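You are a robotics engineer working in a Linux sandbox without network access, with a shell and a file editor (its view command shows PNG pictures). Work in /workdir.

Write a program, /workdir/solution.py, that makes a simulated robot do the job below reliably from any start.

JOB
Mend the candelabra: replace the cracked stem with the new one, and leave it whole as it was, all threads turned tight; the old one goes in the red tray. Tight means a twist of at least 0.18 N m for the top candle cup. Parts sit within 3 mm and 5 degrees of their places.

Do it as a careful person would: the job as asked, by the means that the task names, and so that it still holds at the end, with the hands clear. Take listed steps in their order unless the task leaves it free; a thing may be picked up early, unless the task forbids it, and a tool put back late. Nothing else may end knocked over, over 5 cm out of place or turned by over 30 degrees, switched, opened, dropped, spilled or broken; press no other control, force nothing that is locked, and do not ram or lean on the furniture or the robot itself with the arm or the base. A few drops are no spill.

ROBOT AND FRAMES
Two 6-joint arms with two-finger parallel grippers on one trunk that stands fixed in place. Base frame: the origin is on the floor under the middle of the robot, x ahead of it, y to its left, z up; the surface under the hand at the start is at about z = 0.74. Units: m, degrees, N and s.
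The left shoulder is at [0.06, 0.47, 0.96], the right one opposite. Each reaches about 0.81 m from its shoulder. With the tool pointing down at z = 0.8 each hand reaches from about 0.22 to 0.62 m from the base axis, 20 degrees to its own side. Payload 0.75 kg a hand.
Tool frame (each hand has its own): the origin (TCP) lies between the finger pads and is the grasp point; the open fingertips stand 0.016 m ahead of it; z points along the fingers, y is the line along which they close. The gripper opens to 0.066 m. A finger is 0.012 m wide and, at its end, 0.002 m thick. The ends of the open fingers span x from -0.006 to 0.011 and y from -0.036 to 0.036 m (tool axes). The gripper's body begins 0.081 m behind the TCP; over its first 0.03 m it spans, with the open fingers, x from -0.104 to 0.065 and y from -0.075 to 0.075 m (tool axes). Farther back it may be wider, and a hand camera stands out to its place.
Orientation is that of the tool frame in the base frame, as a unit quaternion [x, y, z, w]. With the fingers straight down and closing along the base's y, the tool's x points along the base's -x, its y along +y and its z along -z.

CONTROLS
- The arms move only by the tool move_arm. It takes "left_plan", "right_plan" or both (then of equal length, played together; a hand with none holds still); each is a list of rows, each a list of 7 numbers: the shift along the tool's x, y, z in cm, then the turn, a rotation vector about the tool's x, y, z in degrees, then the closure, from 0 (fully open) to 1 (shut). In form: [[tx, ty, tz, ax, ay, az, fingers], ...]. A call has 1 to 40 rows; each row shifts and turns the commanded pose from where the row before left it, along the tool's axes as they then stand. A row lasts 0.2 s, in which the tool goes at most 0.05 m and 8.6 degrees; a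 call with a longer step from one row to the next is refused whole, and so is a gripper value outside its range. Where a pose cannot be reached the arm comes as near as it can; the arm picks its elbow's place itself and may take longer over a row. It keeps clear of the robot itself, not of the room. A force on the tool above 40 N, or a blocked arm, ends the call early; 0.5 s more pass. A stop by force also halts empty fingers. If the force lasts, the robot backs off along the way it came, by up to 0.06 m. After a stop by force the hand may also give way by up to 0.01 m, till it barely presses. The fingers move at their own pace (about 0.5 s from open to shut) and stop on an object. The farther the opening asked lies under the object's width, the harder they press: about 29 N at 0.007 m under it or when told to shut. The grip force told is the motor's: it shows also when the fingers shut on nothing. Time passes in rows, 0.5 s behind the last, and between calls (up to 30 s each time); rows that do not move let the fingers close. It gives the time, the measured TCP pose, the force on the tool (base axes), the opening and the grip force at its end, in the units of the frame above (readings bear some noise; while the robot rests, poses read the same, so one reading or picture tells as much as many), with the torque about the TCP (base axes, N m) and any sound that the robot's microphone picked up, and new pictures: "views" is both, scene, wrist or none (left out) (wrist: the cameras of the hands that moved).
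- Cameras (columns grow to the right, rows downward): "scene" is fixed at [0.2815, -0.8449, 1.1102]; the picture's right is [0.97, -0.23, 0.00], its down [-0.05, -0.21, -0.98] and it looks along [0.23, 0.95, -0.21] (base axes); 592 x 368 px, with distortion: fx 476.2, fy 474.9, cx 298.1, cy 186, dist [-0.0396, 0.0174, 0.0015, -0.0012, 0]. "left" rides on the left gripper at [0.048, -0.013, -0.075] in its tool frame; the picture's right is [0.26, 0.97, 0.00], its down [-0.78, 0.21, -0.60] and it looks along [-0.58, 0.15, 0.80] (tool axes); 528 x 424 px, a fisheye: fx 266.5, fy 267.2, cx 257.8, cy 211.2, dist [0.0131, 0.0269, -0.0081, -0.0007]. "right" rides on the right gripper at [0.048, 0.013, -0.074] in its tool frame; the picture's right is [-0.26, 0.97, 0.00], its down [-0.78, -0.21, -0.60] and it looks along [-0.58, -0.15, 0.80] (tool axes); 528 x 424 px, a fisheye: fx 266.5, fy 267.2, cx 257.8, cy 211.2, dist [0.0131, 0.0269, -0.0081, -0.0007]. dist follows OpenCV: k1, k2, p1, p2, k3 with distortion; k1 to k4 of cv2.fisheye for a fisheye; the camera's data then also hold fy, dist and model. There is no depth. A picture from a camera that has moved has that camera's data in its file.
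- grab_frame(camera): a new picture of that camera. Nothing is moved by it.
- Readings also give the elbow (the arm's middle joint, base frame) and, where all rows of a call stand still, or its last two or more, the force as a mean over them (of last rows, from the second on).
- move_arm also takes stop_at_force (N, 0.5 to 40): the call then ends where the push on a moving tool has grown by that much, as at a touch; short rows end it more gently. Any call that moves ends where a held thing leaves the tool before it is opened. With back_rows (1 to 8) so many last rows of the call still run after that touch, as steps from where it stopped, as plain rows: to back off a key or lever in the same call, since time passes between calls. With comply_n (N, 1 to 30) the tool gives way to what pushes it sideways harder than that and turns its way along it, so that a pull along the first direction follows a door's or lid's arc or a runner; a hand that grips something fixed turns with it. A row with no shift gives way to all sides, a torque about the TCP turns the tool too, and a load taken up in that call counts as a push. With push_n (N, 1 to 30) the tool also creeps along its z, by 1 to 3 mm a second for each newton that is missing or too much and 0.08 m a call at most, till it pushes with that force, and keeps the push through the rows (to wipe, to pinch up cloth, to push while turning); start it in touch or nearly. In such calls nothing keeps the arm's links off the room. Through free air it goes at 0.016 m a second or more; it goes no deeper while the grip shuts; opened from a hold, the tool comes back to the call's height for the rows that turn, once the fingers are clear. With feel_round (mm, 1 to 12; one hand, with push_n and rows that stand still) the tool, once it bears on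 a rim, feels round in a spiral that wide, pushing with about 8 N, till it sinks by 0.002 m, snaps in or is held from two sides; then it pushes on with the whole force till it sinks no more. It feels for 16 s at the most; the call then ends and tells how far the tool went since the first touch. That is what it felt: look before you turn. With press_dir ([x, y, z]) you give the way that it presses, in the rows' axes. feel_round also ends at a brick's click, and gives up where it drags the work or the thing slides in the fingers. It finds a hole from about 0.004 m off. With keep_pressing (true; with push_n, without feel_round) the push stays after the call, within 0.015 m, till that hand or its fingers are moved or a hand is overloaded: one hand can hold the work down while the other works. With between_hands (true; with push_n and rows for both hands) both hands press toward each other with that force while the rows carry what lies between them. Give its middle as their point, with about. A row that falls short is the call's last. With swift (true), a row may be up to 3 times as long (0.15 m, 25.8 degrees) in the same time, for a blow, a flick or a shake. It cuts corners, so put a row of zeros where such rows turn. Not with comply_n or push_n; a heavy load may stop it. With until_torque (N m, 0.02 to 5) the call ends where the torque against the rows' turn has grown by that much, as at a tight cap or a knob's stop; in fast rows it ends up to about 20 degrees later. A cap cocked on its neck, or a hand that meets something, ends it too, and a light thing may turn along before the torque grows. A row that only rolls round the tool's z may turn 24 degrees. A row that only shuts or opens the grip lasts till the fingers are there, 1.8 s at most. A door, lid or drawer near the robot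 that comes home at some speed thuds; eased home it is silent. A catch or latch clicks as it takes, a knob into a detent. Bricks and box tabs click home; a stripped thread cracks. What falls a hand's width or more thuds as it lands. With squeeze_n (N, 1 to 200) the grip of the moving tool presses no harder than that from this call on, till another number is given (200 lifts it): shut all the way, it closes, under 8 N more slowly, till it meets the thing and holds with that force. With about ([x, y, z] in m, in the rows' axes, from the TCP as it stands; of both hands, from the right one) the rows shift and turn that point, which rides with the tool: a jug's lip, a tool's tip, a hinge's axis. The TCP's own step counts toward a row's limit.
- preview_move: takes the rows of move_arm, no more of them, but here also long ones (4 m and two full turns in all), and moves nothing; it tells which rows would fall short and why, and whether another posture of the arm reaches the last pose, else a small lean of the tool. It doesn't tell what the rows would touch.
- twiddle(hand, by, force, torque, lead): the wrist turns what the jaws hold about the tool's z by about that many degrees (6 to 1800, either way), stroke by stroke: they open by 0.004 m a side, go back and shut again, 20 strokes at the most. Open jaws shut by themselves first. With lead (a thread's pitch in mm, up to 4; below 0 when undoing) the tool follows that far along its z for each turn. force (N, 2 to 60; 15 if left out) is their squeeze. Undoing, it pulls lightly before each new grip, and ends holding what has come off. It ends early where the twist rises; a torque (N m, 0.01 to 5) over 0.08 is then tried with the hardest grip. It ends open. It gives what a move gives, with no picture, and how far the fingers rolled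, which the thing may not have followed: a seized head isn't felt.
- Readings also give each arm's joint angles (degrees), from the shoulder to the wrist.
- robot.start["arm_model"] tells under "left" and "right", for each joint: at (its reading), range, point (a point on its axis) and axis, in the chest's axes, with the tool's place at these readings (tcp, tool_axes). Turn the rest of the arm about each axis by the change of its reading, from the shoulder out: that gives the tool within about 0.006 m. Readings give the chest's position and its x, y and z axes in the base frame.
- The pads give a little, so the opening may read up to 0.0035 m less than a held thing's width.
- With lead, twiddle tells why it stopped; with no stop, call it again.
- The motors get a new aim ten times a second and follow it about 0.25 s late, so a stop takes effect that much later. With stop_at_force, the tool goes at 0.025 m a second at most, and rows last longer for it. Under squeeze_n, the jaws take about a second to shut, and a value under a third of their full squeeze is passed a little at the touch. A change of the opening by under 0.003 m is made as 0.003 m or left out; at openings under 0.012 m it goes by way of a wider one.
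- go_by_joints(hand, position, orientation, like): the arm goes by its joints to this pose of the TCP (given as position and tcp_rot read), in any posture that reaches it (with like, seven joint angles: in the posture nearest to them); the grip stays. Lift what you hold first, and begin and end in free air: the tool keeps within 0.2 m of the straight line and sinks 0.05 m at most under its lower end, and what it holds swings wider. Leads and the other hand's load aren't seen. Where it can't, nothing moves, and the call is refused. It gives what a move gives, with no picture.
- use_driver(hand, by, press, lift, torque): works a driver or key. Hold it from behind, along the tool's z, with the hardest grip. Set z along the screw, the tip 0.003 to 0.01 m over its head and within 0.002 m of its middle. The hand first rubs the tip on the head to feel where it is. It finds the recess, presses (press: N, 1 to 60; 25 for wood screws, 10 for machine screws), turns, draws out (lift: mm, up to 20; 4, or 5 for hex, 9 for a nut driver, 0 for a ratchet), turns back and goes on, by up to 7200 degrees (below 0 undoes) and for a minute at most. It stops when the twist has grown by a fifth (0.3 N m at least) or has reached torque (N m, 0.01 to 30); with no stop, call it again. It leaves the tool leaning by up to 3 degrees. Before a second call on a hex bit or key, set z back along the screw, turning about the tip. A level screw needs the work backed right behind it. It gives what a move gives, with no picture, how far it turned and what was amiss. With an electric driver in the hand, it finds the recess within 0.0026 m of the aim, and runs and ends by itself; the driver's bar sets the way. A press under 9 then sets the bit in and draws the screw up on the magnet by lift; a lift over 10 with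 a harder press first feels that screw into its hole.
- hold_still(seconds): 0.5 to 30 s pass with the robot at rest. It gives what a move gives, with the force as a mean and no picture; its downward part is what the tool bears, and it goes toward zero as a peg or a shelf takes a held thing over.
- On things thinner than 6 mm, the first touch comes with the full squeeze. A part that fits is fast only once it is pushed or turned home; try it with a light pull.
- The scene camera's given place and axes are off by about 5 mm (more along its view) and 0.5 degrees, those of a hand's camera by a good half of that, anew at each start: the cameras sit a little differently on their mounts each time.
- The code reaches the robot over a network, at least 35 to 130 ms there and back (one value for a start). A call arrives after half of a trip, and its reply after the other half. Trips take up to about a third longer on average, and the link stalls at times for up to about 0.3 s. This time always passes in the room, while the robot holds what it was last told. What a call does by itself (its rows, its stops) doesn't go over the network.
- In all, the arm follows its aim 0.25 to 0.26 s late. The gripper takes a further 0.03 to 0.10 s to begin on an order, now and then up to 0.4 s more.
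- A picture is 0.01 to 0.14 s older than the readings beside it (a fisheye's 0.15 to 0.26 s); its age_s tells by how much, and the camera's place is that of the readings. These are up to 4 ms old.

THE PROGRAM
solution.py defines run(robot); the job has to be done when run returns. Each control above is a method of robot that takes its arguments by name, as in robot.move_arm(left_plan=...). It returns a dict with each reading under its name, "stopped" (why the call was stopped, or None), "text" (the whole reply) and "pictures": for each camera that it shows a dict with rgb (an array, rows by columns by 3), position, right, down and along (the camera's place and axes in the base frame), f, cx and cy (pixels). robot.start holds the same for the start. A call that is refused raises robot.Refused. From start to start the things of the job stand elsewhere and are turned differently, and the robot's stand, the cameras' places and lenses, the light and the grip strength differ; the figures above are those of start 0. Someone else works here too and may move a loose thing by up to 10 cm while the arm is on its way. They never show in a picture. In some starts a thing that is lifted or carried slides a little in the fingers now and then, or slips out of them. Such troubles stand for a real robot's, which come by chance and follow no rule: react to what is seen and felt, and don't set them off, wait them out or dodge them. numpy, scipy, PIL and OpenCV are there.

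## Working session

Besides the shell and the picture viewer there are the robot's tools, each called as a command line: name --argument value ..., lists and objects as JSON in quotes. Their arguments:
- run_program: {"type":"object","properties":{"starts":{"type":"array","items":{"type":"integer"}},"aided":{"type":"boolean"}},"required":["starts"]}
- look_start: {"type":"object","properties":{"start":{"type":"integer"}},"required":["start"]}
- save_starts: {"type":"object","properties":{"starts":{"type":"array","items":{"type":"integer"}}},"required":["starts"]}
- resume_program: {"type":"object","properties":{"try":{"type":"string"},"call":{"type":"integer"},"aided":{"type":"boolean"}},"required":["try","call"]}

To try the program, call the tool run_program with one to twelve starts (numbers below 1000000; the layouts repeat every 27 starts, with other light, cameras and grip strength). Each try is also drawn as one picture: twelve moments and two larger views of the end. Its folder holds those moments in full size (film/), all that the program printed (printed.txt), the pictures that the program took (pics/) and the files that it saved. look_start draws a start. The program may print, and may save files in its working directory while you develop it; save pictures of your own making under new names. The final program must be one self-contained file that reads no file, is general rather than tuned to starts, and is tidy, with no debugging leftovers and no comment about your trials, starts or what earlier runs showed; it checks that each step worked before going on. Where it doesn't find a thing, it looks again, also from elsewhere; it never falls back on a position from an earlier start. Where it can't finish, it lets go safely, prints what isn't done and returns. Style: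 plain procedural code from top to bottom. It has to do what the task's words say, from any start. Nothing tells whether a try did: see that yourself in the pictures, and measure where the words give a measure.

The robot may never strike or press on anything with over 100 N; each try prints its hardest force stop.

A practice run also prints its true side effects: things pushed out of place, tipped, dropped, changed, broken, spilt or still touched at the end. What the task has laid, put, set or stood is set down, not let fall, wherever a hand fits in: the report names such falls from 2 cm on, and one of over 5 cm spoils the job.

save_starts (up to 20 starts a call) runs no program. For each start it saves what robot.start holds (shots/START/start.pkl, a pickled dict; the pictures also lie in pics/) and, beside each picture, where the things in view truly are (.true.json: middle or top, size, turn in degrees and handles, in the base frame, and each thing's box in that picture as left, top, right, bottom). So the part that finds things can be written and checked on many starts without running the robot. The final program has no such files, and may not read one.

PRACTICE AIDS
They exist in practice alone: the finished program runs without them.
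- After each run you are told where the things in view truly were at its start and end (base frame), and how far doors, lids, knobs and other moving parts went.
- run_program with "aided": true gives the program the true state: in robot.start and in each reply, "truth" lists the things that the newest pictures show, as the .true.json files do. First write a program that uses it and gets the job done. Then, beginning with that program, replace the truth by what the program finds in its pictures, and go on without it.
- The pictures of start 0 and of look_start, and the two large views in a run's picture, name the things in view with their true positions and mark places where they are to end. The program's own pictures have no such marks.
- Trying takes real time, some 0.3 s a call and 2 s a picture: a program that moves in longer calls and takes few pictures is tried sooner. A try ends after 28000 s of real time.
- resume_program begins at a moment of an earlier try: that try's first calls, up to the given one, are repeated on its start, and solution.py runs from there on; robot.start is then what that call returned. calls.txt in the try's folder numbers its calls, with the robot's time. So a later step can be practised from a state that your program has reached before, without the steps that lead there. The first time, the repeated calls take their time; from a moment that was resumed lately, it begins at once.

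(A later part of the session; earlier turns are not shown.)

View /workdir/dev/w.png

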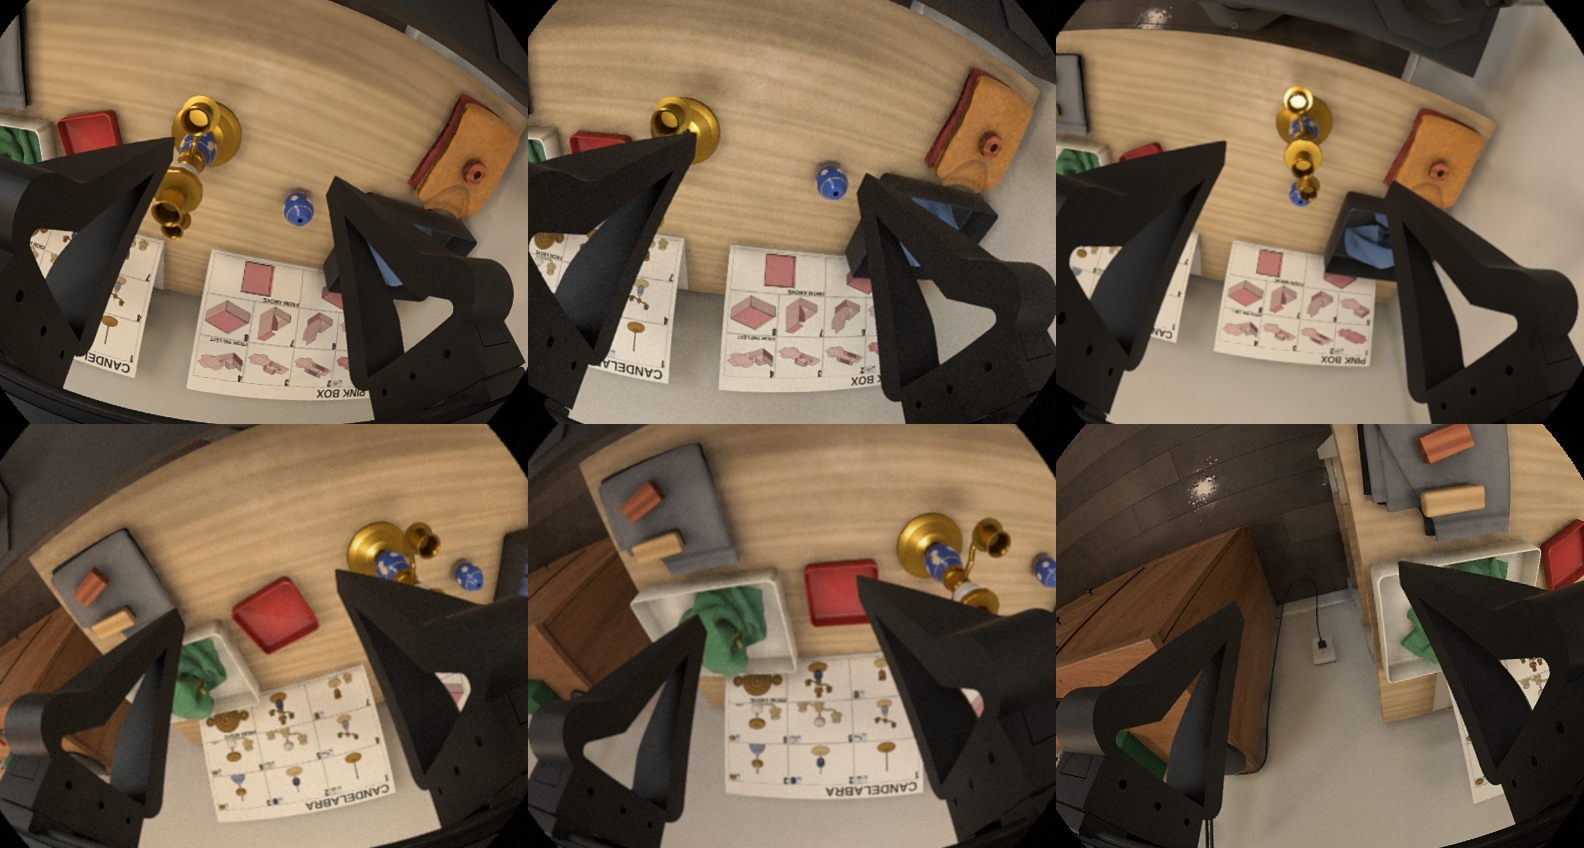

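View /workdir/dev/z.png

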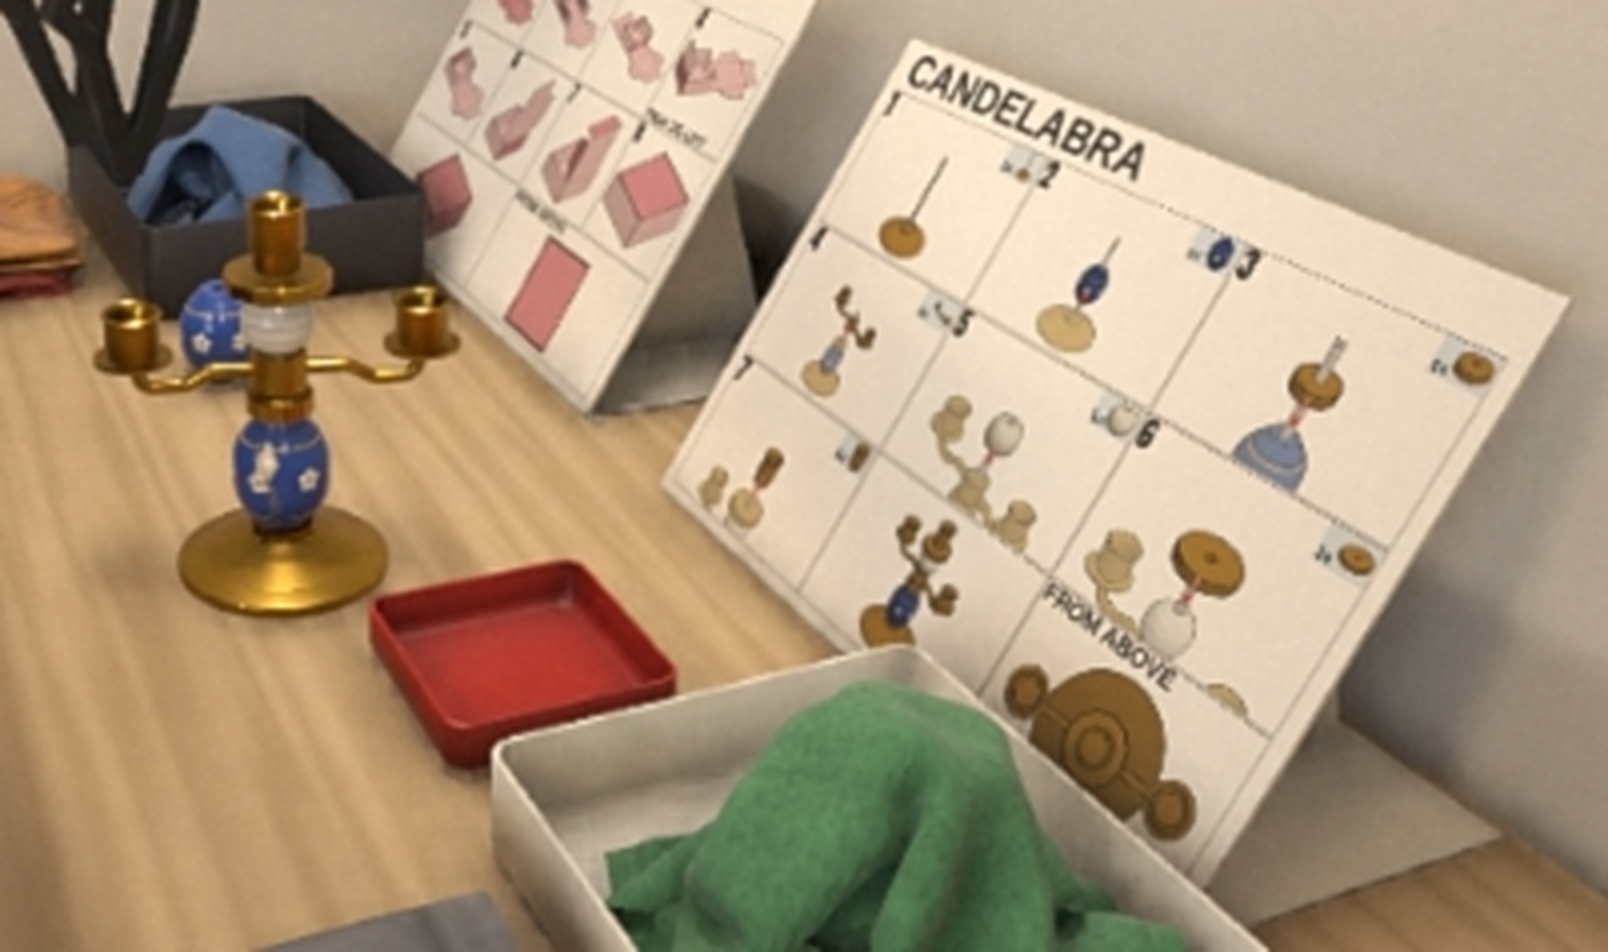

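```bash
cd /workdir; cat > dev/lib0.py <<'EOF'
import numpy as np, cv2, pickle, time
from scipy.spatial.transform import Rotation as Rot

def tool_rot(az, pitch, roll=0.0):
    """Fingers point toward azimuth az, pitch degrees below level; camera side underneath."""
    a, p = np.radians(az), np.radians(pitch)
    z = np.array([np.cos(a)*np.cos(p), np.sin(a)*np.cos(p), -np.sin(p)])
    y = np.array([-np.sin(a), np.cos(a), 0.0])
    return np.column_stack([np.cross(y, z), y, z]) @ Rot.from_euler('z', roll, degrees=True).as_matrix()

SH = {'left': np.array([0.06, 0.47, 0.96]), 'right': np.array([0.06, -0.47, 0.96])}
S = {}
LOG = []
def pose(h, r=None):
    r = r or S['last']
    return np.array(r[h+'_position']), Rot.from_quat(r[h+'_tcp_rot']).as_matrix()
def init(robot):
    S['robot'] = robot; S['last'] = robot.start
    for h in SH:
        S[h] = dict(zip('pR', pose(h))); S[h]['g'] = 0.0
def note(r, tag=''):
    S['last'] = r
    LOG.append((tag, {h: dict(S[h]) for h in SH}, r))
    return r
def show(h, tag=''):
    r = S['last']; p, R = pose(h)
    e = Rot.from_matrix(R @ S[h]['R'].T).as_rotvec(degrees=True)
    print(tag, h, 't=%.1f' % r['time_s'], 'p', p.round(4), 'err mm', ((p-S[h]['p'])*1000).round(1), 'deg', e.round(1), 'F', r[h+'_force'], 'T', r[h+'_torque'], 'gap', r[h+'_finger_gap'], r[h+'_gripper_force'], 'q', r[h+'_joint angles'], r['stopped'])
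def rows_to(h, p, R, g, step=0.03, turn=7.0):
    c = S[h]
    rv = Rot.from_matrix(c['R'].T @ R).as_rotvec(degrees=True)
    n = int(max(1, np.ceil(np.linalg.norm(p-c['p'])/step), np.ceil(np.linalg.norm(rv)/turn)))
    rows = []; Rk = c['R']
    for k in range(n):
        rows.append([*(Rk.T @ (p-c['p'])/n*100), *(rv/n), g])
        Rk = Rk @ Rot.from_rotvec(rv/n, degrees=True).as_matrix()
    return [[float(v) for v in r] for r in rows]
def move(h, p=None, R=None, g=None, step=0.03, turn=7.0, wait=0, tag='', **kw):
    c = S[h]
    p = c['p'] if p is None else np.array(p, float); R = c['R'] if R is None else R; g = c['g'] if g is None else g
    rows = rows_to(h, p, R, g, step, turn) + [[0,0,0,0,0,0,g]]*wait
    while rows:
        k2 = dict(kw)
        if len(rows) > 40: k2.pop('views', None)
        r = S['robot'].move_arm(**{h+'_plan': rows[:40]}, **k2); rows = rows[40:]
        if r['stopped']: break
    S[h] = dict(p=p, R=R, g=g)
    note(r, tag); show(h, tag)
    return r
def snap(cam, tag=''):
    r = S['robot'].grab_frame(camera=cam)
    LOG.append((tag, {h: dict(S[h]) for h in SH}, r))
    return r
def dump():
    pickle.dump([(t, c, dict(r)) for t, c, r in LOG], open('log.pkl', 'wb'))
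def azim(h, p):
    return np.degrees(np.arctan2(p[1]-SH[h][1], p[0]-SH[h][0]))
def hdir(az):
    return np.array([np.cos(np.radians(az)), np.sin(np.radians(az)), 0.0])
UP = np.array([0, 0, 1.0])
EOF
cat > dev/e1.py <<'EOF'
def run(robot):
    import os
    print(os.getcwd())
    init(robot)
    print(robot.start.get('truth'))
    c = np.array([0.434, 0.086, 0.0])
    for i in range(3):
        r = move('left', wait=2, tag='zero')
    print(r['text']); print(list(r.keys()))
    for h in ['left', 'right']:
        az = azim(h, c)
        move(h, c - hdir(az)*0.14 + UP*1.03, tool_rot(az, 36), tag='side', wait=2, views='wrist')
        for z in [0.95, 0.90, 0.85, 0.81]:
            r = move(h, c - hdir(az)*0.12 + UP*z, tag='side', wait=2, views='wrist')
        r = move(h, c - hdir(az)*0.12 + UP*0.94, tag='side', wait=2)
        r = move(h, c - hdir(az)*0.0 + UP*0.94, tag='near', wait=2, views='both')
        print(r['text'])
        for i in range(6):
            move(h, S[h]['p'] + UP*0.001, tag='up1')
        for i in range(6):
            move(h, S[h]['p'] - UP*0.001, tag='dn1')
        for i in range(5):
            move(h, S[h]['p'] + hdir(az+90)*0.001, tag='l1')
        for i in range(8):
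            move(h, S[h]['p'] - hdir(az+90)*0.001, tag='r1')
        r = move(h, c - hdir(az)*0.14 + UP*0.94, tag='side', wait=2)
    r = snap('scene'); print(r['text'], r.keys())
    dump()
EOF
cat dev/lib0.py dev/e1.py > solution.py
```

```text
(no output)
```

run_program --starts '[1]' --aided true

```text
start 1: the program ran to its end; ended at 71 s after 70 calls; force stops 0; side effects: none; picture: runs/003_start1/film.png
truly, at the start (base frame, m): candelabra foot middle [0.434, 0.086, 0.833], turned -5.0 degrees; new stem middle [0.514, 0.266, 0.773], turned -85.0 degrees; brass collar middle [0.434, 0.086, 0.84], turned -5.0 degrees; brass arm piece middle [0.434, 0.086, 0.87], turned -5.0 degrees; white china ball middle [0.434, 0.086, 0.887], turned -5.0 degrees; brass drip pan middle [0.434, 0.086, 0.909], turned -5.0 degrees; top candle cup middle [0.434, 0.086, 0.933], turned -5.0 degrees; cracked stem middle [0.434, 0.086, 0.8], turned -5.0 degrees; scrap tray top [0.49, -0.119, 0.744], turned -76.0 degrees; red tray middle [0.49, -0.119, 0.754], turned -76.0 degrees; cedar block middle [0.295, -0.385, 0.779], turned -73.0 degrees; folded grey shorts middle [0.336, -0.382, 0.763], turned -89.0 degrees; brush middle [0.37, -0.385, 0.784], turned -88.0 degrees; folded black shorts middle [0.323, -0.392, 0.747], turned -91.0 degrees
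truly, at the end (base frame, m): candelabra foot middle [0.434, 0.086, 0.833], turned -5.0 degrees; new stem middle [0.514, 0.266, 0.773], turned -85.0 degrees; brass collar middle [0.434, 0.086, 0.84], turned -5.0 degrees; brass arm piece middle [0.434, 0.086, 0.87], turned -5.0 degrees; white china ball middle [0.434, 0.086, 0.887], turned -5.0 degrees; brass drip pan middle [0.434, 0.086, 0.909], turned -5.0 degrees; top candle cup middle [0.434, 0.086, 0.933], turned -1.0 degrees; cracked stem middle [0.434, 0.086, 0.8], turned -5.0 degrees; scrap tray top [0.49, -0.119, 0.744], turned -76.0 degrees; red tray middle [0.49, -0.119, 0.754], turned -76.0 degrees; folded grey shorts middle [0.336, -0.382, 0.763], turned -89.0 degrees; brush middle [0.37, -0.385, 0.784], turned -88.0 degrees; cedar block middle [0.295, -0.385, 0.779], turned -73.0 degrees; cedar ring middle [0.335, 0.555, 0.79], turned -81.0 degrees; folded black shorts middle [0.323, -0.392, 0.747], turned -91.0 degrees; folded orange t-shirt middle [0.336, 0.56, 0.771], turned -89.0 degrees
9425] err mm [ 2.9 -1.8  2.5] deg [-0.   0.1 -0.1] F [-0.4, -1.0, 1.3] T [-0.05, 0.06, -0.03] gap 0.066 0.0 q [56.0, 36.8, 0.0, 73.5, -0.3, 15.8, 0.3] None
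l1 right t=61.2 p [0.4352 0.0853 0.9424] err mm [ 3.7 -2.4  2.4] deg [-0.   0.1 -0.1] F [-1.7, -2.4, 1.5] T [-0.07, 0.09, 0.0] gap 0.066 0.2 q [56.0, 36.8, 0.0, 73.5, -0.4, 15.8, 0.3] None
l1 right t=62.0 p [0.4353 0.0852 0.9423] err mm [ 4.6 -3.   2.3] deg [-0.2 -0.  -0.4] F [-0.7, -1.6, 1.1] T [0.01, 0.01, -0.02] gap 0.066 0.0 q [56.0, 36.8, 0.0, 73.5, -1.0, 15.7, 1.0] None
l1 right t=62.7 p [0.4353 0.0852 0.9423] err mm [ 5.4 -3.6  2.3] deg [-0.1  0.1 -0.6] F [1.1, -1.4, -0.2] T [-0.06, 0.05, 0.02] gap 0.066 0.0 q [56.1, 36.8, 0.0, 73.5, -1.6, 15.7, 1.7] None
r1 right t=63.5 p [0.4353 0.0852 0.9422] err mm [ 4.6 -3.   2.2] deg [-0.1 -0.  -0.4] F [0.4, -1.0, 1.4] T [-0.03, -0.05, -0.01] gap 0.066 0.1 q [56.1, 36.9, 0.0, 73.5, -1.6, 15.7, 1.6] None
r1 right t=64.2 p [0.4352 0.0852 0.942 ] err mm [ 3.7 -2.5  2. ] deg [-0.2 -0.  -0.4] F [-0.3, -1.9, 2.2] T [-0.12, -0.03, 0.01] gap 0.066 0.1 q [56.1, 36.9, 0.0, 73.5, -1.3, 15.7, 1.2] None
r1 right t=65.0 p [0.4351 0.0853 0.9419] err mm [ 2.8 -1.8  1.9] deg [-0.1 -0.1 -0.1] F [-0.8, -2.0, 1.2] T [-0.07, 0.03, 0.02] gap 0.066 0.1 q [56.0, 36.9, 0.0, 73.5, -0.6, 15.8, 0.5] None
r1 right t=65.7 p [0.4351 0.0854 0.9418] err mm [ 1.9 -1.2  1.8] deg [-0.1 -0.1 -0.1] F [-0.9, -1.9, 1.0] T [-0.04, -0.07, 0.04] gap 0.066 0.0 q [56.0, 36.9, 0.0, 73.5, -0.3, 15.8, 0.2] None
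r1 right t=66.5 p [0.4351 0.0854 0.9418] err mm [ 1.1 -0.6  1.8] deg [-0.2  0.  -0.1] F [0.3, 1.0, 2.0] T [-0.12, 0.0, 0.0] gap 0.066 0.0 q [56.0, 36.9, 0.0, 73.5, 0.0, 15.7, -0.1] None
r1 right t=67.2 p [0.4351 0.0854 0.9416] err mm [ 0.3 -0.   1.6] deg [-0.2  0.  -0.1] F [0.5, 0.6, 0.6] T [-0.1, 0.03, -0.04] gap 0.066 0.2 q [56.0, 36.9, 0.0, 73.5, 0.0, 15.7, -0.1] None
r1 right t=68.0 p [0.435  0.0854 0.9415] err mm [-0.7  0.5  1.5] deg [-0.1  0.1 -0. ] F [0.8, 1.2, 1.4] T [-0.12, 0.0, 0.0] gap 0.066 0.1 q [55.9, 36.9, 0.0, 73.5, 0.4, 15.7, -0.5] None
r1 right t=68.8 p [0.4349 0.0857 0.9413] err mm [-1.6  1.4  1.3] deg [-0.1  0.1 -0. ] F [-0.3, 1.0, 1.0] T [-0.08, 0.03, -0.01] gap 0.066 0.0 q [55.9, 36.9, 0.0, 73.5, 0.7, 15.7, -0.9] None
side right t=70.7 p [ 0.3563 -0.0299  0.9323] err mm [ 0.4  0.3 -7.7] deg [-0.8  0.4  0. ] F [2.2, 4.0, -1.4] T [-0.06, 0.03, 0.02] gap 0.066 0.0 q [56.0, 14.6, 0.0, 113.0, 0.8, -0.7, -1.0] None
taken dict_keys(['stopped', 'text', 'taken', 'truth', 'pictures'])
```

```bash
cd /workdir; ls runs/003_start1 runs/003_start1/pics; cut -c1-260 runs/003_start1/printed.txt | head -95
```

```text
runs/003_start1:
calls.txt
film
film.png
log.pkl
pics
printed.txt
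solution.py

runs/003_start1/pics:
000_left.json
000_left.png
000_right.json
000_right.png
000_scene.json
000_scene.png
004_left.json
004_left.png
006_left.json
006_left.png
007_left.json
007_left.png
008_left.json
008_left.png
009_left.json
009_left.png
012_left.json
012_left.png
012_scene.json
012_scene.png
042_right.json
042_right.png
044_right.json
044_right.png
045_right.json
045_right.png
046_right.json
046_right.png
047_right.json
047_right.png
050_right.json
050_right.png
050_scene.json
050_scene.png
080_scene.json
080_scene.png
/workdir/runs/003_start1
[{'name': 'candelabra foot', 'centre': [0.434, 0.086, 0.833], 'size': [0.116, 0.116, 0.186], 'yaw': -5.0, 'tilt': 0, 'foot_top_z': [0.74, 0.925]}, {'name': 'new stem', 'centre': [0.514, 0.266, 0.773], 'size': [0.052, 0.052, 0.065], 'yaw': -85.0, 'tilt': 0, 'fo
zero left t=1.2 p [0.3188 0.1535 1.0653] err mm [ 0.   0.1 -0.1] deg [0. 0. 0.] F [0.9, -0.7, 0.2] T [0.04, -0.03, -0.02] gap 0.066 0.1 q [50.8, 10.5, 0.0, 75.6, 0.0, 94.9, 50.6] None
zero left t=2.3 p [0.3188 0.1535 1.0653] err mm [ 0.   0.1 -0.1] deg [0.  0.1 0. ] F [-0.5, -0.2, 1.5] T [0.02, 0.0, -0.02] gap 0.066 0.1 q [50.8, 10.5, 0.0, 75.6, 0.0, 94.9, 50.6] None
zero left t=3.5 p [0.3188 0.1535 1.0653] err mm [ 0.   0.1 -0.1] deg [0.  0.1 0.1] F [0.3, -0.6, 0.0] T [0.04, -0.04, -0.02] gap 0.066 0.1 q [50.8, 10.5, 0.0, 75.6, 0.0, 94.9, 50.6] None
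time_s: 3.5
left_position: [0.3188, 0.1535, 1.0653]
left_tcp_rot: [0.001, 1.0, 0.006, -0.005]
left_force: [0.3, -0.6, 0.0]
left_mean force: [0.27, -0.42, 0.57]
left_torque: [0.04, -0.04, -0.02]
left_finger_gap: 0.066
left_gripper_force: 0.1
left_joint angles: [50.8, 10.5, 0.0, 75.6, 0.0, 94.9, 50.6]
left_elbow: [0.1309, 0.3819, 1.244]
right_position: [0.2731, -0.0938, 1.0653]
right_tcp_rot: [-0.002, 1.0, -0.007, -0.004]
right_force: [-0.1, -1.5, -0.6]
right_mean force: [-0.93, -1.27, -1.01]
right_torque: [0.06, -0.05, -0.02]
right_finger_gap: 0.066
right_gripper_force: 0.1
right_joint angles: [60.5, 15.5, 0.0, 68.5, 0.1, 97.0, 60.2]
right_elbow: [0.128, -0.351, 1.2329]
left joints allow a turn about the tool's z of: [220.0, -120.0]
chest position: [-0.0002, -0.0, 0.96]
chest axes: [[1.0, 0.0, 0.0], [0.0, 1.0, 0.0], [0.0, 0.0, 1.0]]
['stopped', 'text', 'time_s', 'left_position', 'left_tcp_rot', 'left_force', 'left_mean force', 'left_torque', 'left_finger_gap', 'left_gripper_force', 'left_joint angles', 'left_elbow', 'right_position', 'right_tcp_rot', 'right_force', 'right_mean force', 'ri
side left t=6.7 p [0.3359 0.1842 1.0285] err mm [-0.4 -2.1 -1.5] deg [ 0.2  0.3 -0.2] F [3.2, -3.3, 0.5] T [0.12, 0.11, 0.01] gap 0.066 0.1 q [46.0, -18.7, 0.0, 131.5, 0.5, 13.6, -0.4] None
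side left t=8.2 p [0.3509 0.1705 0.9539] err mm [ 0.6 -1.5  3.9] deg [-0.4 -0.4  0.1] F [1.2, -0.2, 1.8] T [0.1, 0.09, -0.04] gap 0.066 0.1 q [45.9, -6.2, 0.0, 136.6, 1.4, -4.8, -1.3] None
side left t=9.6 p [0.3525 0.1696 0.9045] err mm [ 2.2 -2.4  4.5] deg [-0.5 -0.2  0.1] F [0.6, 0.5, 2.5] T [0.12, 0.06, -0.01] gap 0.066 0.0 q [45.8, 2.4, 0.0, 139.7, 0.0, -16.6, 0.1] None
side left t=10.9 p [0.353  0.1694 0.8566] err mm [ 2.7 -2.6  6.6] deg [-0.5 -0.4  0.2] F [1.6, -1.1, 1.6] T [0.07, 0.1, 0.03] gap 0.066 0.1 q [45.7, 12.3, 0.0, 140.9, 0.0, -27.8, 0.0] None
side left t=12.3 p [0.3516 0.1703 0.8153] err mm [ 1.3 -1.7  5.3] deg [-0.4 -0.2 -0.1] F [-0.1, 0.2, 1.9] T [0.1, 0.13, 0.06] gap 0.066 0.1 q [45.7, 21.4, 0.0, 141.0, -0.2, -36.7, 0.1] None
side left t=14.3 p [0.3457 0.1745 0.9346] err mm [-4.6  2.5 -5.4] deg [ 0.7  0.8 -0.2] F [0.7, 0.9, -3.2] T [-0.08, -0.1, 0.0] gap 0.066 0.1 q [45.9, -4.4, 0.0, 138.5, -1.2, -7.0, 1.2] None
near left t=16.2 p [0.4313 0.0886 0.9411] err mm [-2.7  2.6  1.1] deg [-0.   0.2  0.1] F [-2.6, 2.2, 0.2] T [-0.13, -0.07, 0.01] gap 0.066 0.1 q [45.8, 13.9, 0.0, 112.6, -3.1, -0.3, 3.2] None
time_s: 16.2
left_position: [0.4313, 0.0886, 0.9411]
left_tcp_rot: [0.345, 0.822, -0.177, 0.417]
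left_force: [-2.6, 2.2, 0.2]
left_mean force: [-2.42, 2.66, -0.41]
left_torque: [-0.13, -0.07, 0.01]
left_finger_gap: 0.066
left_gripper_force: 0.1
left_joint angles: [45.8, 13.9, 0.0, 112.6, -3.1, -0.3, 3.2]
left_elbow: [0.15, 0.377, 1.2371]
right_position: [0.2731, -0.0938, 1.0655]
right_tcp_rot: [-0.002, 1.0, -0.007, -0.004]
right_force: [-0.8, -0.8, -0.9]
right_mean force: [-0.17, -0.43, -0.38]
right_torque: [-0.01, 0.01, 0.01]
right_finger_gap: 0.066
right_gripper_force: 0.0
right_joint angles: [60.5, 15.5, 0.0, 68.4, 0.1, 97.1, 60.2]
right_elbow: [0.1279, -0.3499, 1.233]
left joints allow a turn about the tool's z of: [350.0, -350.0]
chest position: [-0.0002, -0.0, 0.96]
chest axes: [[1.0, 0.0, 0.0], [0.0, 1.0, 0.0], [0.0, 0.0, 1.0]]
up1 left t=17.0 p [0.4314 0.0885 0.9414] err mm [-2.6  2.5  0.4] deg [-0.   0.2  0.1] F [-1.9, 2.4, -1.2] T [-0.09, -0.06, 0.02] gap 0.066 0.0 q [45.8, 13.9, 0.0, 112.4, -3.1, 0.0, 3.3] None
up1 left t=17.8 p [0.4316 0.0884 0.9416] err mm [-2.4  2.4 -0.4] deg [0.  0.3 0. ] F [-2.9, 2.3, -0.5] T [-0.09, -0.09, 0.01] gap 0.066 0.0 q [45.8, 13.9, 0.0, 112.4, -3.5, 0.0, 3.5] None
up1 left t=18.5 p [0.432  0.0882 0.9421] err mm [-2.   2.2 -0.9] deg [0.  0.4 0.1] F [-1.9, 2.8, -0.3] T [-0.09, -0.05, 0.0] gap 0.066 0.1 q [45.8, 13.9, 0.0, 112.2, -3.1, 0.3, 3.3] None
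up1 left t=19.3 p [0.4324 0.088  0.9426] err mm [-1.6  2.  -1.4] deg [0.1 0.3 0.2] F [-2.1, 1.7, 0.8] T [-0.1, -0.06, 0.03] gap 0.066 0.2 q [45.8, 13.9, 0.0, 112.1, -3.4, 0.4, 3.5] None
up1 left t=20.1 p [0.4325 0.0883 0.9422] err mm [-1.5  2.3 -2.8] deg [0.2 0.6 0.2] F [-1.4, 1.7, -1.4] T [-0.1, -0.06, 0.01] gap 0.066 0.1 q [45.7, 13.9, 0.0, 112.0, -3.2, 0.6, 3.4] None
up1 left t=20.8 p [0.4326 0.0882 0.9418] err mm [-1.4  2.2 -4.2] deg [0.2 0.4 0.2] F [-1.2, 2.3, -1.4] T [-0.09, -0.11, -0.02] gap 0.066 0.1 q [45.7, 13.9, 0.0, 112.0, -3.2, 0.7, 3.4] None
dn1 left t=21.6 p [0.4325 0.0879 0.942 ] err mm [-1.5  1.9 -3. ] deg [0.3 0.4 0.1] F [-1.5, 1.6, 0.3] T [-0.03, -0.03, -0.01] gap 0.066 0.1 q [45.7, 13.9, 0.0, 112.0, -3.4, 0.7, 3.5] None
dn1 left t=22.3 p [0.4324 0.0877 0.9422] err mm [-1.6  1.7 -1.8] deg [0.3 0.4 0.1] F [-0.9, 1.2, 0.1] T [0.07, -0.02, -0.01] gap 0.066 0.0 q [45.8, 13.9, 0.0, 111.9, -3.4, 0.7, 3.5] None
dn1 left t=23.1 p [0.4323 0.0875 0.9426] err mm [-1.7  1.5 -0.4] deg [0.3 0.4 0.1] F [-3.0, 2.6, 1.1] T [0.12, 0.04, -0.01] gap 0.066 0.1 q [45.8, 13.9, 0.0, 111.9, -3.3, 0.7, 3.4] None
dn1 left t=23.8 p [0.4325 0.0872 0.943 ] err mm [-1.5  1.2  1. ] deg [0.3 0.2 0. ] F [-1.7, 2.1, 1.0] T [0.13, 0.07, 0.0] gap 0.066 0.2 q [45.8, 13.9, 0.0, 111.9, -3.5, 0.6, 3.5] None
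dn1 left t=24.6 p [0.4326 0.087  0.9429] err mm [-1.4  1.   1.9] deg [0.1 0.3 0.2] F [-2.5, 1.0, 1.2] T [0.13, 0.08, 0.02] gap 0.066 0.1 q [45.8, 14.0, 0.0, 111.9, -3.3, 0.5, 3.5] None
dn1 left t=25.3 p [0.433  0.0868 0.942 ] err mm [-1.   0.8  2. ] deg [0.1 0.3 0.1] F [-1.3, 0.8, 2.0] T [0.11, 0.09, -0.05] gap 0.066 0.0 q [45.8, 14.1, 0.0, 111.9, -3.3, 0.3, 3.5] None
l1 left t=26.1 p [0.4333 0.0866 0.9415] err mm [-1.4 -0.1  1.5] deg [0.  0.2 0. ] F [-0.8, -0.3, 1.2] T [0.14, 0.07, -0.03] gap 0.066 0.1 q [45.8, 14.2, 0.0, 111.9, -3.3, 0.2, 3.4] None
l1 left t=26.8 p [0.4333 0.0866 0.9415] err mm [-2.1 -0.8  1.5] deg [0.  0.2 0. ] F [0.3, -0.6, 0.6] T [0.09, 0.13, 0.03] gap 0.066 0.0 q [45.8, 14.2, 0.0, 111.9, -3.2, 0.1, 3.3] None
l1 left t=27.6 p [0.4334 0.0866 0.9413] err mm [-2.7 -1.5  1.3] deg [0.2 0.1 0. ] F [-1.0, 0.7, 1.6] T [0.08, 0.09, 0.03] gap 0.066 0.0 q [45.7, 14.2, 0.0, 111.9, -3.7, 0.1, 3.6] None
l1 left t=28.4 p [0.4344 0.0875 0.9416] err mm [-2.5 -1.3  1.6] deg [0.2 0.  0.1] F [-0.1, 0.8, 0.9] T [0.08, 0.12, -0.02] gap 0.066 0.1 q [45.6, 14.3, 0.0, 111.9, -3.9, 0.0, 3.8] None
l1 left t=29.1 p [0.4345 0.0876 0.9415] err mm [-3.1 -1.9  1.5] deg [0.2 0.  0.1] F [-0.8, 0.6, 1.7] T [0.05, 0.08, -0.02] gap 0.066 0.1 q [45.6, 14.3, 0.0, 111.9, -4.2, 0.0, 4.1] None
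r1 left t=29.9 p [0.4345 0.0876 0.9414] err mm [-2.4 -1.2  1.4] deg [0.2 0.  0.1] F [-1.5, 2.1, 1.0] T [0.03, 0.06, 0.0] gap 0.066 0.1 q [45.6, 14.3, 0.0, 111.9, -4.2, 0.0, 4.1] None
r1 left t=30.6 p [0.4346 0.0877 0.9411] err mm [-1.5 -0.4  1.1] deg [0.2 0.  0.1] F [-1.2, 2.3, 2.0] T [0.07, 0.03, 0.0] gap 0.066 0.0 q [45.6, 14.3, 0.0, 111.9, -4.4, 0.0, 4.3] None
r1 left t=31.4 p [0.4348 0.0877 0.9411] err mm [-0.6  0.3  1.1] deg [-0.   0.1  0.3] F [-0.3, 0.8, 0.9] T [0.14, 0.08, -0.01] gap 0.066 0.1 q [45.6, 14.3, 0.0, 111.9, -4.8, -0.1, 4.9] None
r1 left t=32.1 p [0.4347 0.0877 0.941 ] err mm [-0.  1.  1.] deg [-0.   0.1  0.3] F [-1.0, 0.5, 1.3] T [0.04, 0.08, 0.02] gap 0.066 0.1 q [45.6, 14.3, 0.0, 111.9, -4.6, -0.1, 4.7] None
r1 left t=32.9 p [0.4344 0.0874 0.9409] err mm [0.4 1.4 0.9] deg [-0.1  0.2  0.2] F [0.0, -0.3, 0.8] T [0.12, 0.07, 0.03] gap 0.066 0.2 q [45.6, 14.3, 0.0, 111.9, -4.8, -0.1, 5.0] None
r1 left t=33.6 p [0.4342 0.0872 0.9409] err mm [0.9 1.9 0.9] deg [-0.1  0.2  0.2] F [-0.3, 0.9, 1.5] T [0.15, 0.06, -0.01] gap 0.066 0.1 q [45.7, 14.4, 0.0, 111.9, -4.8, -0.1, 4.9] None
r1 left t=34.4 p [0.4334 0.0862 0.9406] err mm [0.8 1.6 0.6] deg [-0.1  0.3  0.1] F [-0.5, 1.8, 1.9] T [0.09, 0.07, -0.02] gap 0.066 0.2 q [45.8, 14.4, 0.0, 111.9, -4.4, -0.1, 4.7] None
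r1 left t=35.1 p [0.4326 0.0854 0.9408] err mm [0.7 1.5 0.8] deg [-0.1  0.3  0.1] F [-1.2, 0.9, 0.6] T [0.1, 0.07, -0.03] gap 0.066 0.0 q [45.9, 14.4, 0.0, 111.9, -3.6, -0.1, 3.9] None
side left t=37.1 p [0.3384 0.1854 0.9378] err mm [ 2.1 -0.9 -2.2] deg [0.2 0.5 0.1] F [3.0, -2.2, -1.5] T [0.09, 0.1, 0.03] gap 0.066 0.0 q [45.6, -7.2, 0.0, 141.1, -0.7, -7.4, 0.7] None
side right t=40.2 p [ 0.355  -0.0292  1.0324] err mm [-0.9  1.   2.4] deg [ 0.3 -0.1  0.3] F [1.6, 2.2, 1.0] T [-0.1, 0.04, 0.04] gap 0.066 0.0 q [56.1, 5.3, 0.0, 105.0, 0.9, 15.5, -1.0] None
side right t=41.8 p [ 0.3663 -0.0111  0.9552] err mm [-0.7  2.5  5.2] deg [ 0.6 -0.2  0.3] F [-0.3, 1.0, 2.0] T [-0.06, 0.09, 0.0] gap 0.066 0.0 q [56.2, 15.3, 0.0, 107.5, 6.0, 2.6, -6.0] None
side right t=43.2 p [ 0.3693 -0.0134  0.9063] err mm [2.3 0.2 6.3] deg [ 0.4 -0.4  0. ] F [0.0, 1.1, 2.5] T [-0.05, 0.02, 0.06] gap 0.066 0.1 q [55.8, 20.9, 0.0, 110.2, -1.8, -5.7, 1.6] None
side right t=44.5 p [ 0.3699 -0.0113  0.8565] err mm [2.9 2.3 6.5] deg [ 0.5 -0.4  0.1] F [0.8, 0.0, 1.9] T [-0.09, 0.08, -0.01] gap 0.066 0.0 q [55.9, 27.8, 0.0, 110.8, -0.9, -13.2, 0.7] None
side right t=45.9 p [ 0.3693 -0.0127  0.8144] err mm [2.3 0.9 4.4] deg [ 0.1 -0.1 -0.2] F [-1.3, 0.1, 1.7] T [-0.1, 0.08, -0.03] gap 0.066 0.1 q [55.9, 33.9, 0.0, 110.9, 0.0, -18.9, 0.0] None
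side right t=47.9 p [ 0.3653 -0.0165  0.9263] err mm [ -1.7  -2.9 -13.7] deg [-1.2  0.9 -0.1] F [-0.8, -0.2, -2.1] T [0.1, -0.04, -0.02] gap 0.066 0.1 q [56.1, 17.7, 0.0, 109.1, -0.6, 0.7, 0.7] None
near right t=49.8 p [0.4345 0.0837 0.9401] err mm [ 0.5 -2.3  0.1] deg [-0.3  0.2 -0.4] F [-2.9, -5.1, 0.2] T [0.06, -0.1, 0.01] gap 0.066 0.0 q [56.0, 36.7, 0.0, 74.1, -0.4, 15.5, 0.4] None
time_s: 49.8
left_position: [0.337, 0.1862, 0.9377]
left_tcp_rot: [0.346, 0.823, -0.176, 0.414]
left_force: [1.2, -0.9, -0.7]
left_mean force: [1.41, -1.59, -1.21]
```

View /workdir/runs/003_start1/film.png

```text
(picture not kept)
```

```bash
cd /workdir; cat > dev/mont.py <<'EOF'
import sys
from PIL import Image, ImageDraw
def mont(files, out, cols=3, scale=1.0, flip=True):
    ims=[]
    for f in files:
        im=Image.open(f).convert('RGB')
        if flip and im.size==(528,424): im=im.rotate(180)
        im=im.resize((int(im.width*scale),int(im.height*scale)),Image.LANCZOS)
        ImageDraw.Draw(im).text((4,4),f.split('/')[-1],fill=(255,255,0))
        ims.append(im)
    w=max(i.width for i in ims); h=max(i.height for i in ims)
    W=Image.new('RGB',(w*cols,h*((len(ims)+cols-1)//cols)))
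    for k,im in enumerate(ims): W.paste(im,(w*(k%cols),h*(k//cols)))
    W.save(out)
if __name__=='__main__':
    mont(sys.argv[4:],sys.argv[1],int(sys.argv[2]),float(sys.argv[3]))
EOF
P=runs/003_start1/pics; python3 dev/mont.py dev/m.png 3 1.1 $P/007_left.png $P/009_left.png $P/012_left.png $P/045_right.png $P/047_right.png $P/050_right.png; head -20 runs/003_start1/calls.txt | cut -c1-200
```

```text
1 1.2 s move_arm
2 2.3 s move_arm
3 3.5 s move_arm
4 6.7 s move_arm
5 8.2 s move_arm
6 9.6 s move_arm
7 10.9 s move_arm
8 12.3 s move_arm
9 14.3 s move_arm
10 16.2 s move_arm
11 17.0 s move_arm
12 17.8 s move_arm
13 18.5 s move_arm
14 19.3 s move_arm
15 20.1 s move_arm
16 20.8 s move_arm
17 21.6 s move_arm
18 22.3 s move_arm
19 23.1 s move_arm
20 23.8 s move_arm
```

View /workdir/dev/m.png

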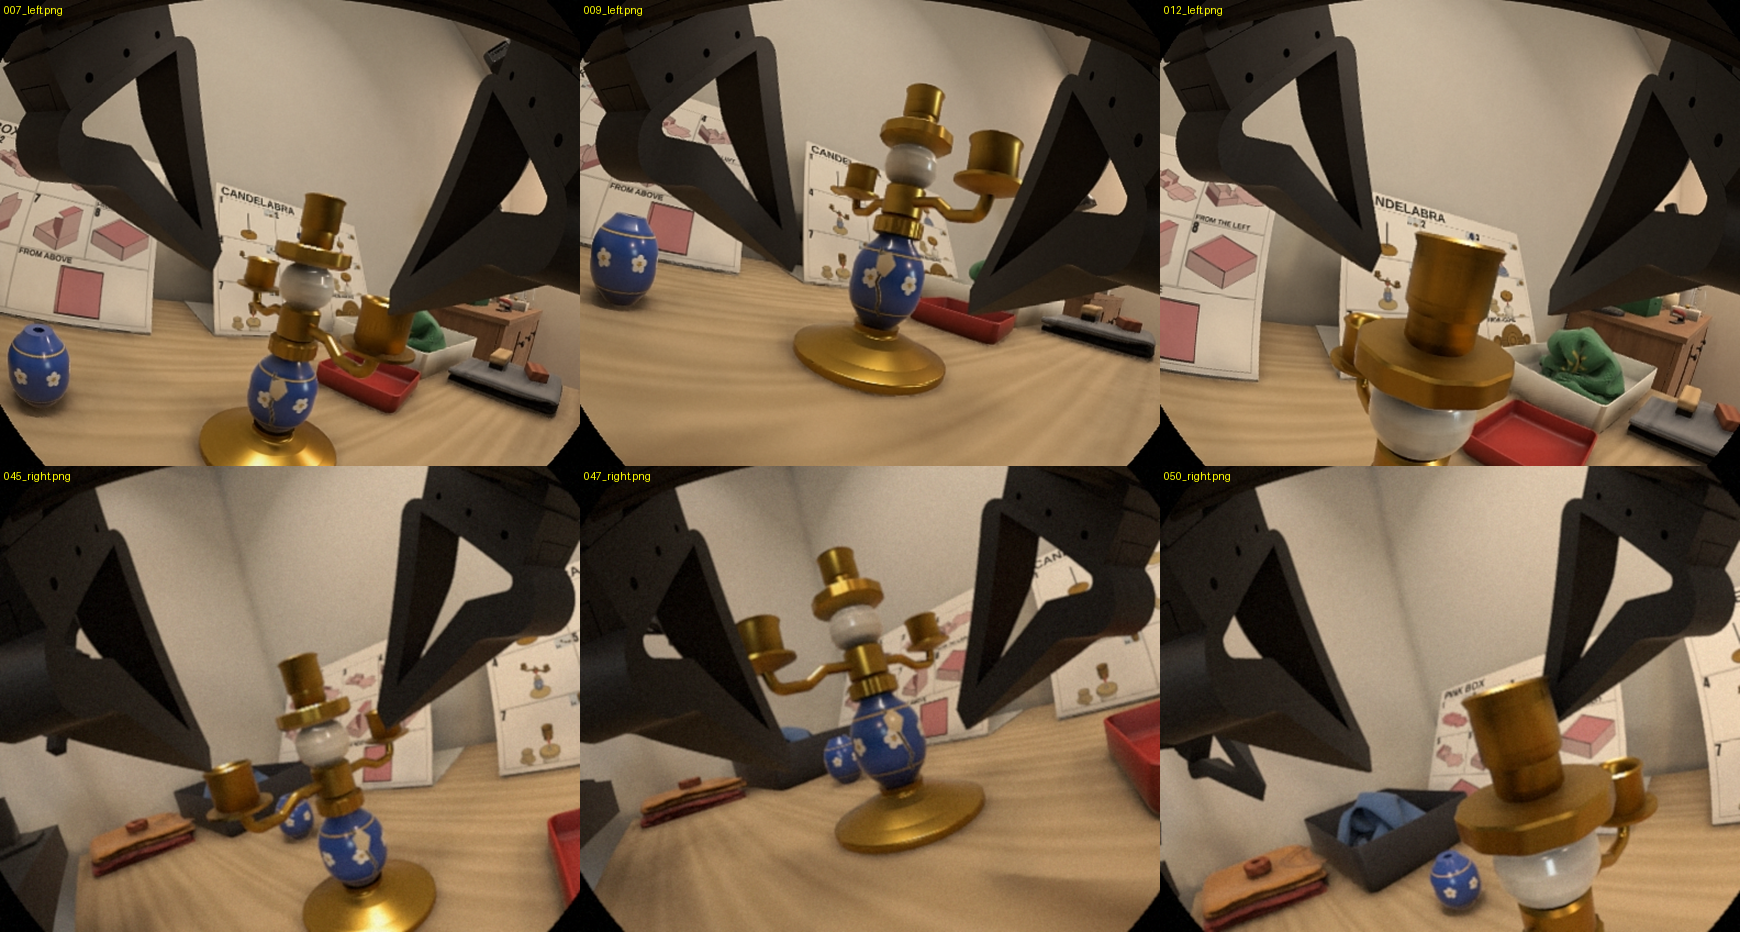

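```bash
cd /workdir; cat > dev/kin.py <<'EOF'
import numpy as np
from scipy.spatial.transform import Rotation as Rot
J = [0, 1, 3, 4, 5, 6]
def rotm(v):
    th = np.linalg.norm(v)
    if th < 1e-12: return np.eye(3)
    k = v/th; K = np.array([[0,-k[2],k[1]],[k[2],0,-k[0]],[-k[1],k[0],0]])
    return np.eye(3) + np.sin(th)*K + (1-np.cos(th))*K@K
def load_model(start, h):
    m = start['arm_model'][h]; o = np.array([0,0,0.96])
    return dict(at=np.array(m['at'])[J], pt=np.array(m['point'])[J]+o, ax=np.array(m['axis'])[J], tcp=np.array(m['tcp'])+o, R=np.array(m['tool_axes']).T, rng=np.array(m['range'])[J])
def fk(m, q, full=False):
    R = np.eye(3); t = np.zeros(3); P=[]; A=[]
    for i in range(6):
        P.append(R@m['pt'][i]+t); A.append(R@m['ax'][i])
        Ri = rotm(m['ax'][i]/np.linalg.norm(m['ax'][i])*np.radians(q[i]-m['at'][i]))
        t = t + R@(m['pt'][i]-Ri@m['pt'][i]); R = R@Ri
    if full: return R@m['tcp']+t, R@m['R'], np.array(P), np.array(A)
    return R@m['tcp']+t, R@m['R']
EOF
python3 -c "
import sys; sys.path.insert(0,'dev')
from kin import *
import pickle
np.set_printoptions(suppress=True,precision=4,linewidth=200)
for i in [0,1,5]:
  s=pickle.load(open(f'shots/{i}/start.pkl','rb'))
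  for h in ['left','right']:
    m=load_model(s,h)
    p,R,P,A=fk(m,np.array([0,0,90,0,0,0.]),True)
    print(h,p,R.T.ravel()); 
    if i==0: print(np.hstack([P,A]))
s=pickle.load(open(f'shots/1/start.pkl','rb'))
L=pickle.load(open('runs/003_start1/log.pkl','rb'))
for t,c,r in L[2:12]+L[36:43]:
  for h in ['left','right']:
    m=load_model(s,h); p,R=fk(m,np.array(r[h+'_joint angles'])[J])
    print(h,((p-r[h+'_position'])*1000).round(1),Rot.from_matrix(R@Rot.from_quat(r[h+'_tcp_rot']).as_matrix().T).as_rotvec(degrees=True).round(2),end=' ')
  print()
for t,c,r in L[3:6]:
  pc=r['pictures']['left']; R=Rot.from_quat(r['left_tcp_rot']).as_matrix()
  print(pc['position'],pc['right'],R.T@(pc['position']-r['left_position']), R.T@pc['right'],R.T@pc['along'])
"
```

```text
left [0.6193 0.47   1.2602] [ 0.0008 -0.0008 -1.      0.0001  1.     -0.0007  1.     -0.0001  0.0008]
[[ 0.06    0.47    0.912   0.      0.     -1.    ]
 [ 0.06    0.47    0.96    0.      1.      0.    ]
 [ 0.1196  0.47    1.26    0.      1.      0.    ]
 [ 0.3196  0.47    1.26   -1.      0.      0.0001]
 [ 0.4196  0.47    1.26   -0.      1.      0.    ]
 [ 0.5243  0.47    1.26   -1.      0.0001 -0.    ]]
right [ 0.6192 -0.4699  1.2601] [ 0.0009  0.0008 -1.     -0.      1.      0.0009  1.0001  0.0001  0.0009]
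[[ 0.06   -0.47    0.9119  0.      0.      1.    ]
 [ 0.06   -0.47    0.96   -0.0001  1.      0.    ]
 [ 0.1195 -0.47    1.26   -0.0001  1.      0.    ]
 [ 0.3195 -0.47    1.26    1.      0.0001  0.0001]
 [ 0.4195 -0.47    1.26   -0.      1.      0.0001]
 [ 0.5242 -0.47    1.26    1.      0.0001  0.0001]]
left [0.6193 0.47   1.2601] [ 0.0009 -0.0009 -1.     -0.0001  1.     -0.0009  1.      0.0001  0.001 ]
right [ 0.6193 -0.47    1.2601] [ 0.0007  0.0007 -1.     -0.0001  1.      0.0007  1.      0.      0.0007]
left [0.6193 0.4701 1.2601] [ 0.0008 -0.0009 -1.     -0.0001  1.     -0.0009  1.      0.0002  0.0008]
right [ 0.6193 -0.47    1.2601] [ 0.0008  0.0006 -1.     -0.0001  1.      0.0006  1.      0.0001  0.0008]
left [-0.2 -0.5 -0.4] [ 0.08  0.01 -0.03] right [-0.4  0.3 -0.4] [-0.02  0.08  0.04] 
left [ 0.  -0.5 -0. ] [-0.06  0.02 -0.05] right [-0.6 -0.  -0.5] [-0.11  0.13  0.04] 
left [ 0.1 -0.2  0.1] [ 0.03  0.07 -0.02] right [-0.4  0.3 -0. ] [-0.02  0.08  0.04] 
left [-0.4  0.   0. ] [-0.01 -0.15 -0.07] right [-0.4  0.3 -0. ] [-0.02  0.08  0.04] 
left [ 0.5 -0.1  0.3] [-0.01 -0.   -0.08] right [-0.4  0.3 -0. ] [-0.02  0.08  0.04] 
left [-0.1  0.4 -0.2] [0.1  0.04 0.06] right [-0.4  0.3 -0.1] [-0.02  0.08  0.04] 
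left [ 0.1 -0.1 -0.2] [-0.    0.01 -0.  ] right [-0.4  0.3 -0.1] [-0.02  0.08  0.04] 
left [-0.3 -0.2 -0.6] [ 0.05 -0.02 -0.09] right [-0.4  0.3 -0.1] [-0.02  0.08  0.04] 
left [-0.  -0.4 -0.3] [ 0.08  0.1  -0.02] right [-0.4  0.3 -0.1] [-0.02  0.08  0.04] 
left [-0.2 -0.3 -0.5] [ 0.1  -0.09 -0.02] right [-0.4  0.3 -0.1] [-0.02  0.08  0.04] 
left [ 0.2 -0.2  0.2] [-0.05 -0.05  0.12] right [ 0.1 -0.1  0. ] [-0.04  0.01  0.01] 
left [-0.1  0.1 -0.4] [0.02 0.02 0.12] right [-0.2  0.1  0.4] [0.   0.03 0.01] 
left [ 0.4 -0.   0.3] [-0.05 -0.05  0.12] right [ 0.2 -0.  -0.1] [ 0.07  0.03 -0.05] 
left [ 0.1  0.3 -0.3] [0.02 0.02 0.12] right [-0.   0.4  0.5] [-0.    0.01  0.01] 
left [ 0.2  0.2 -0.3] [0.02 0.02 0.12] right [-0.1 -0.6 -0.8] [ 0.02  0.06 -0.  ] 
left [ 0.5 -0.  -0.1] [-0.1   0.    0.19] right [-0.4  0.3  0.2] [ 0.04 -0.03  0.08] 
left [-0.3 -0.1 -0.1] [-0.1   0.    0.09] right [-0.4  0.3  0.2] [ 0.05 -0.07  0.16] 
[0.2641 0.2385 1.0332] [ 0.5893  0.7802 -0.2097] [ 0.049  -0.0139 -0.0744] [0.2568 0.9664 0.0015] [-0.5774  0.1522  0.802 ]
[0.2788 0.2244 0.9575] [ 0.5877  0.7811 -0.211 ] [ 0.0487 -0.014  -0.0745] [0.2577 0.9662 0.0013] [-0.5762  0.1526  0.8029]
[0.2802 0.2239 0.9079] [ 0.5868  0.7814 -0.2125] [ 0.0492 -0.0137 -0.0747] [0.256  0.9667 0.0007] [-0.5786  0.1526  0.8013]
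```

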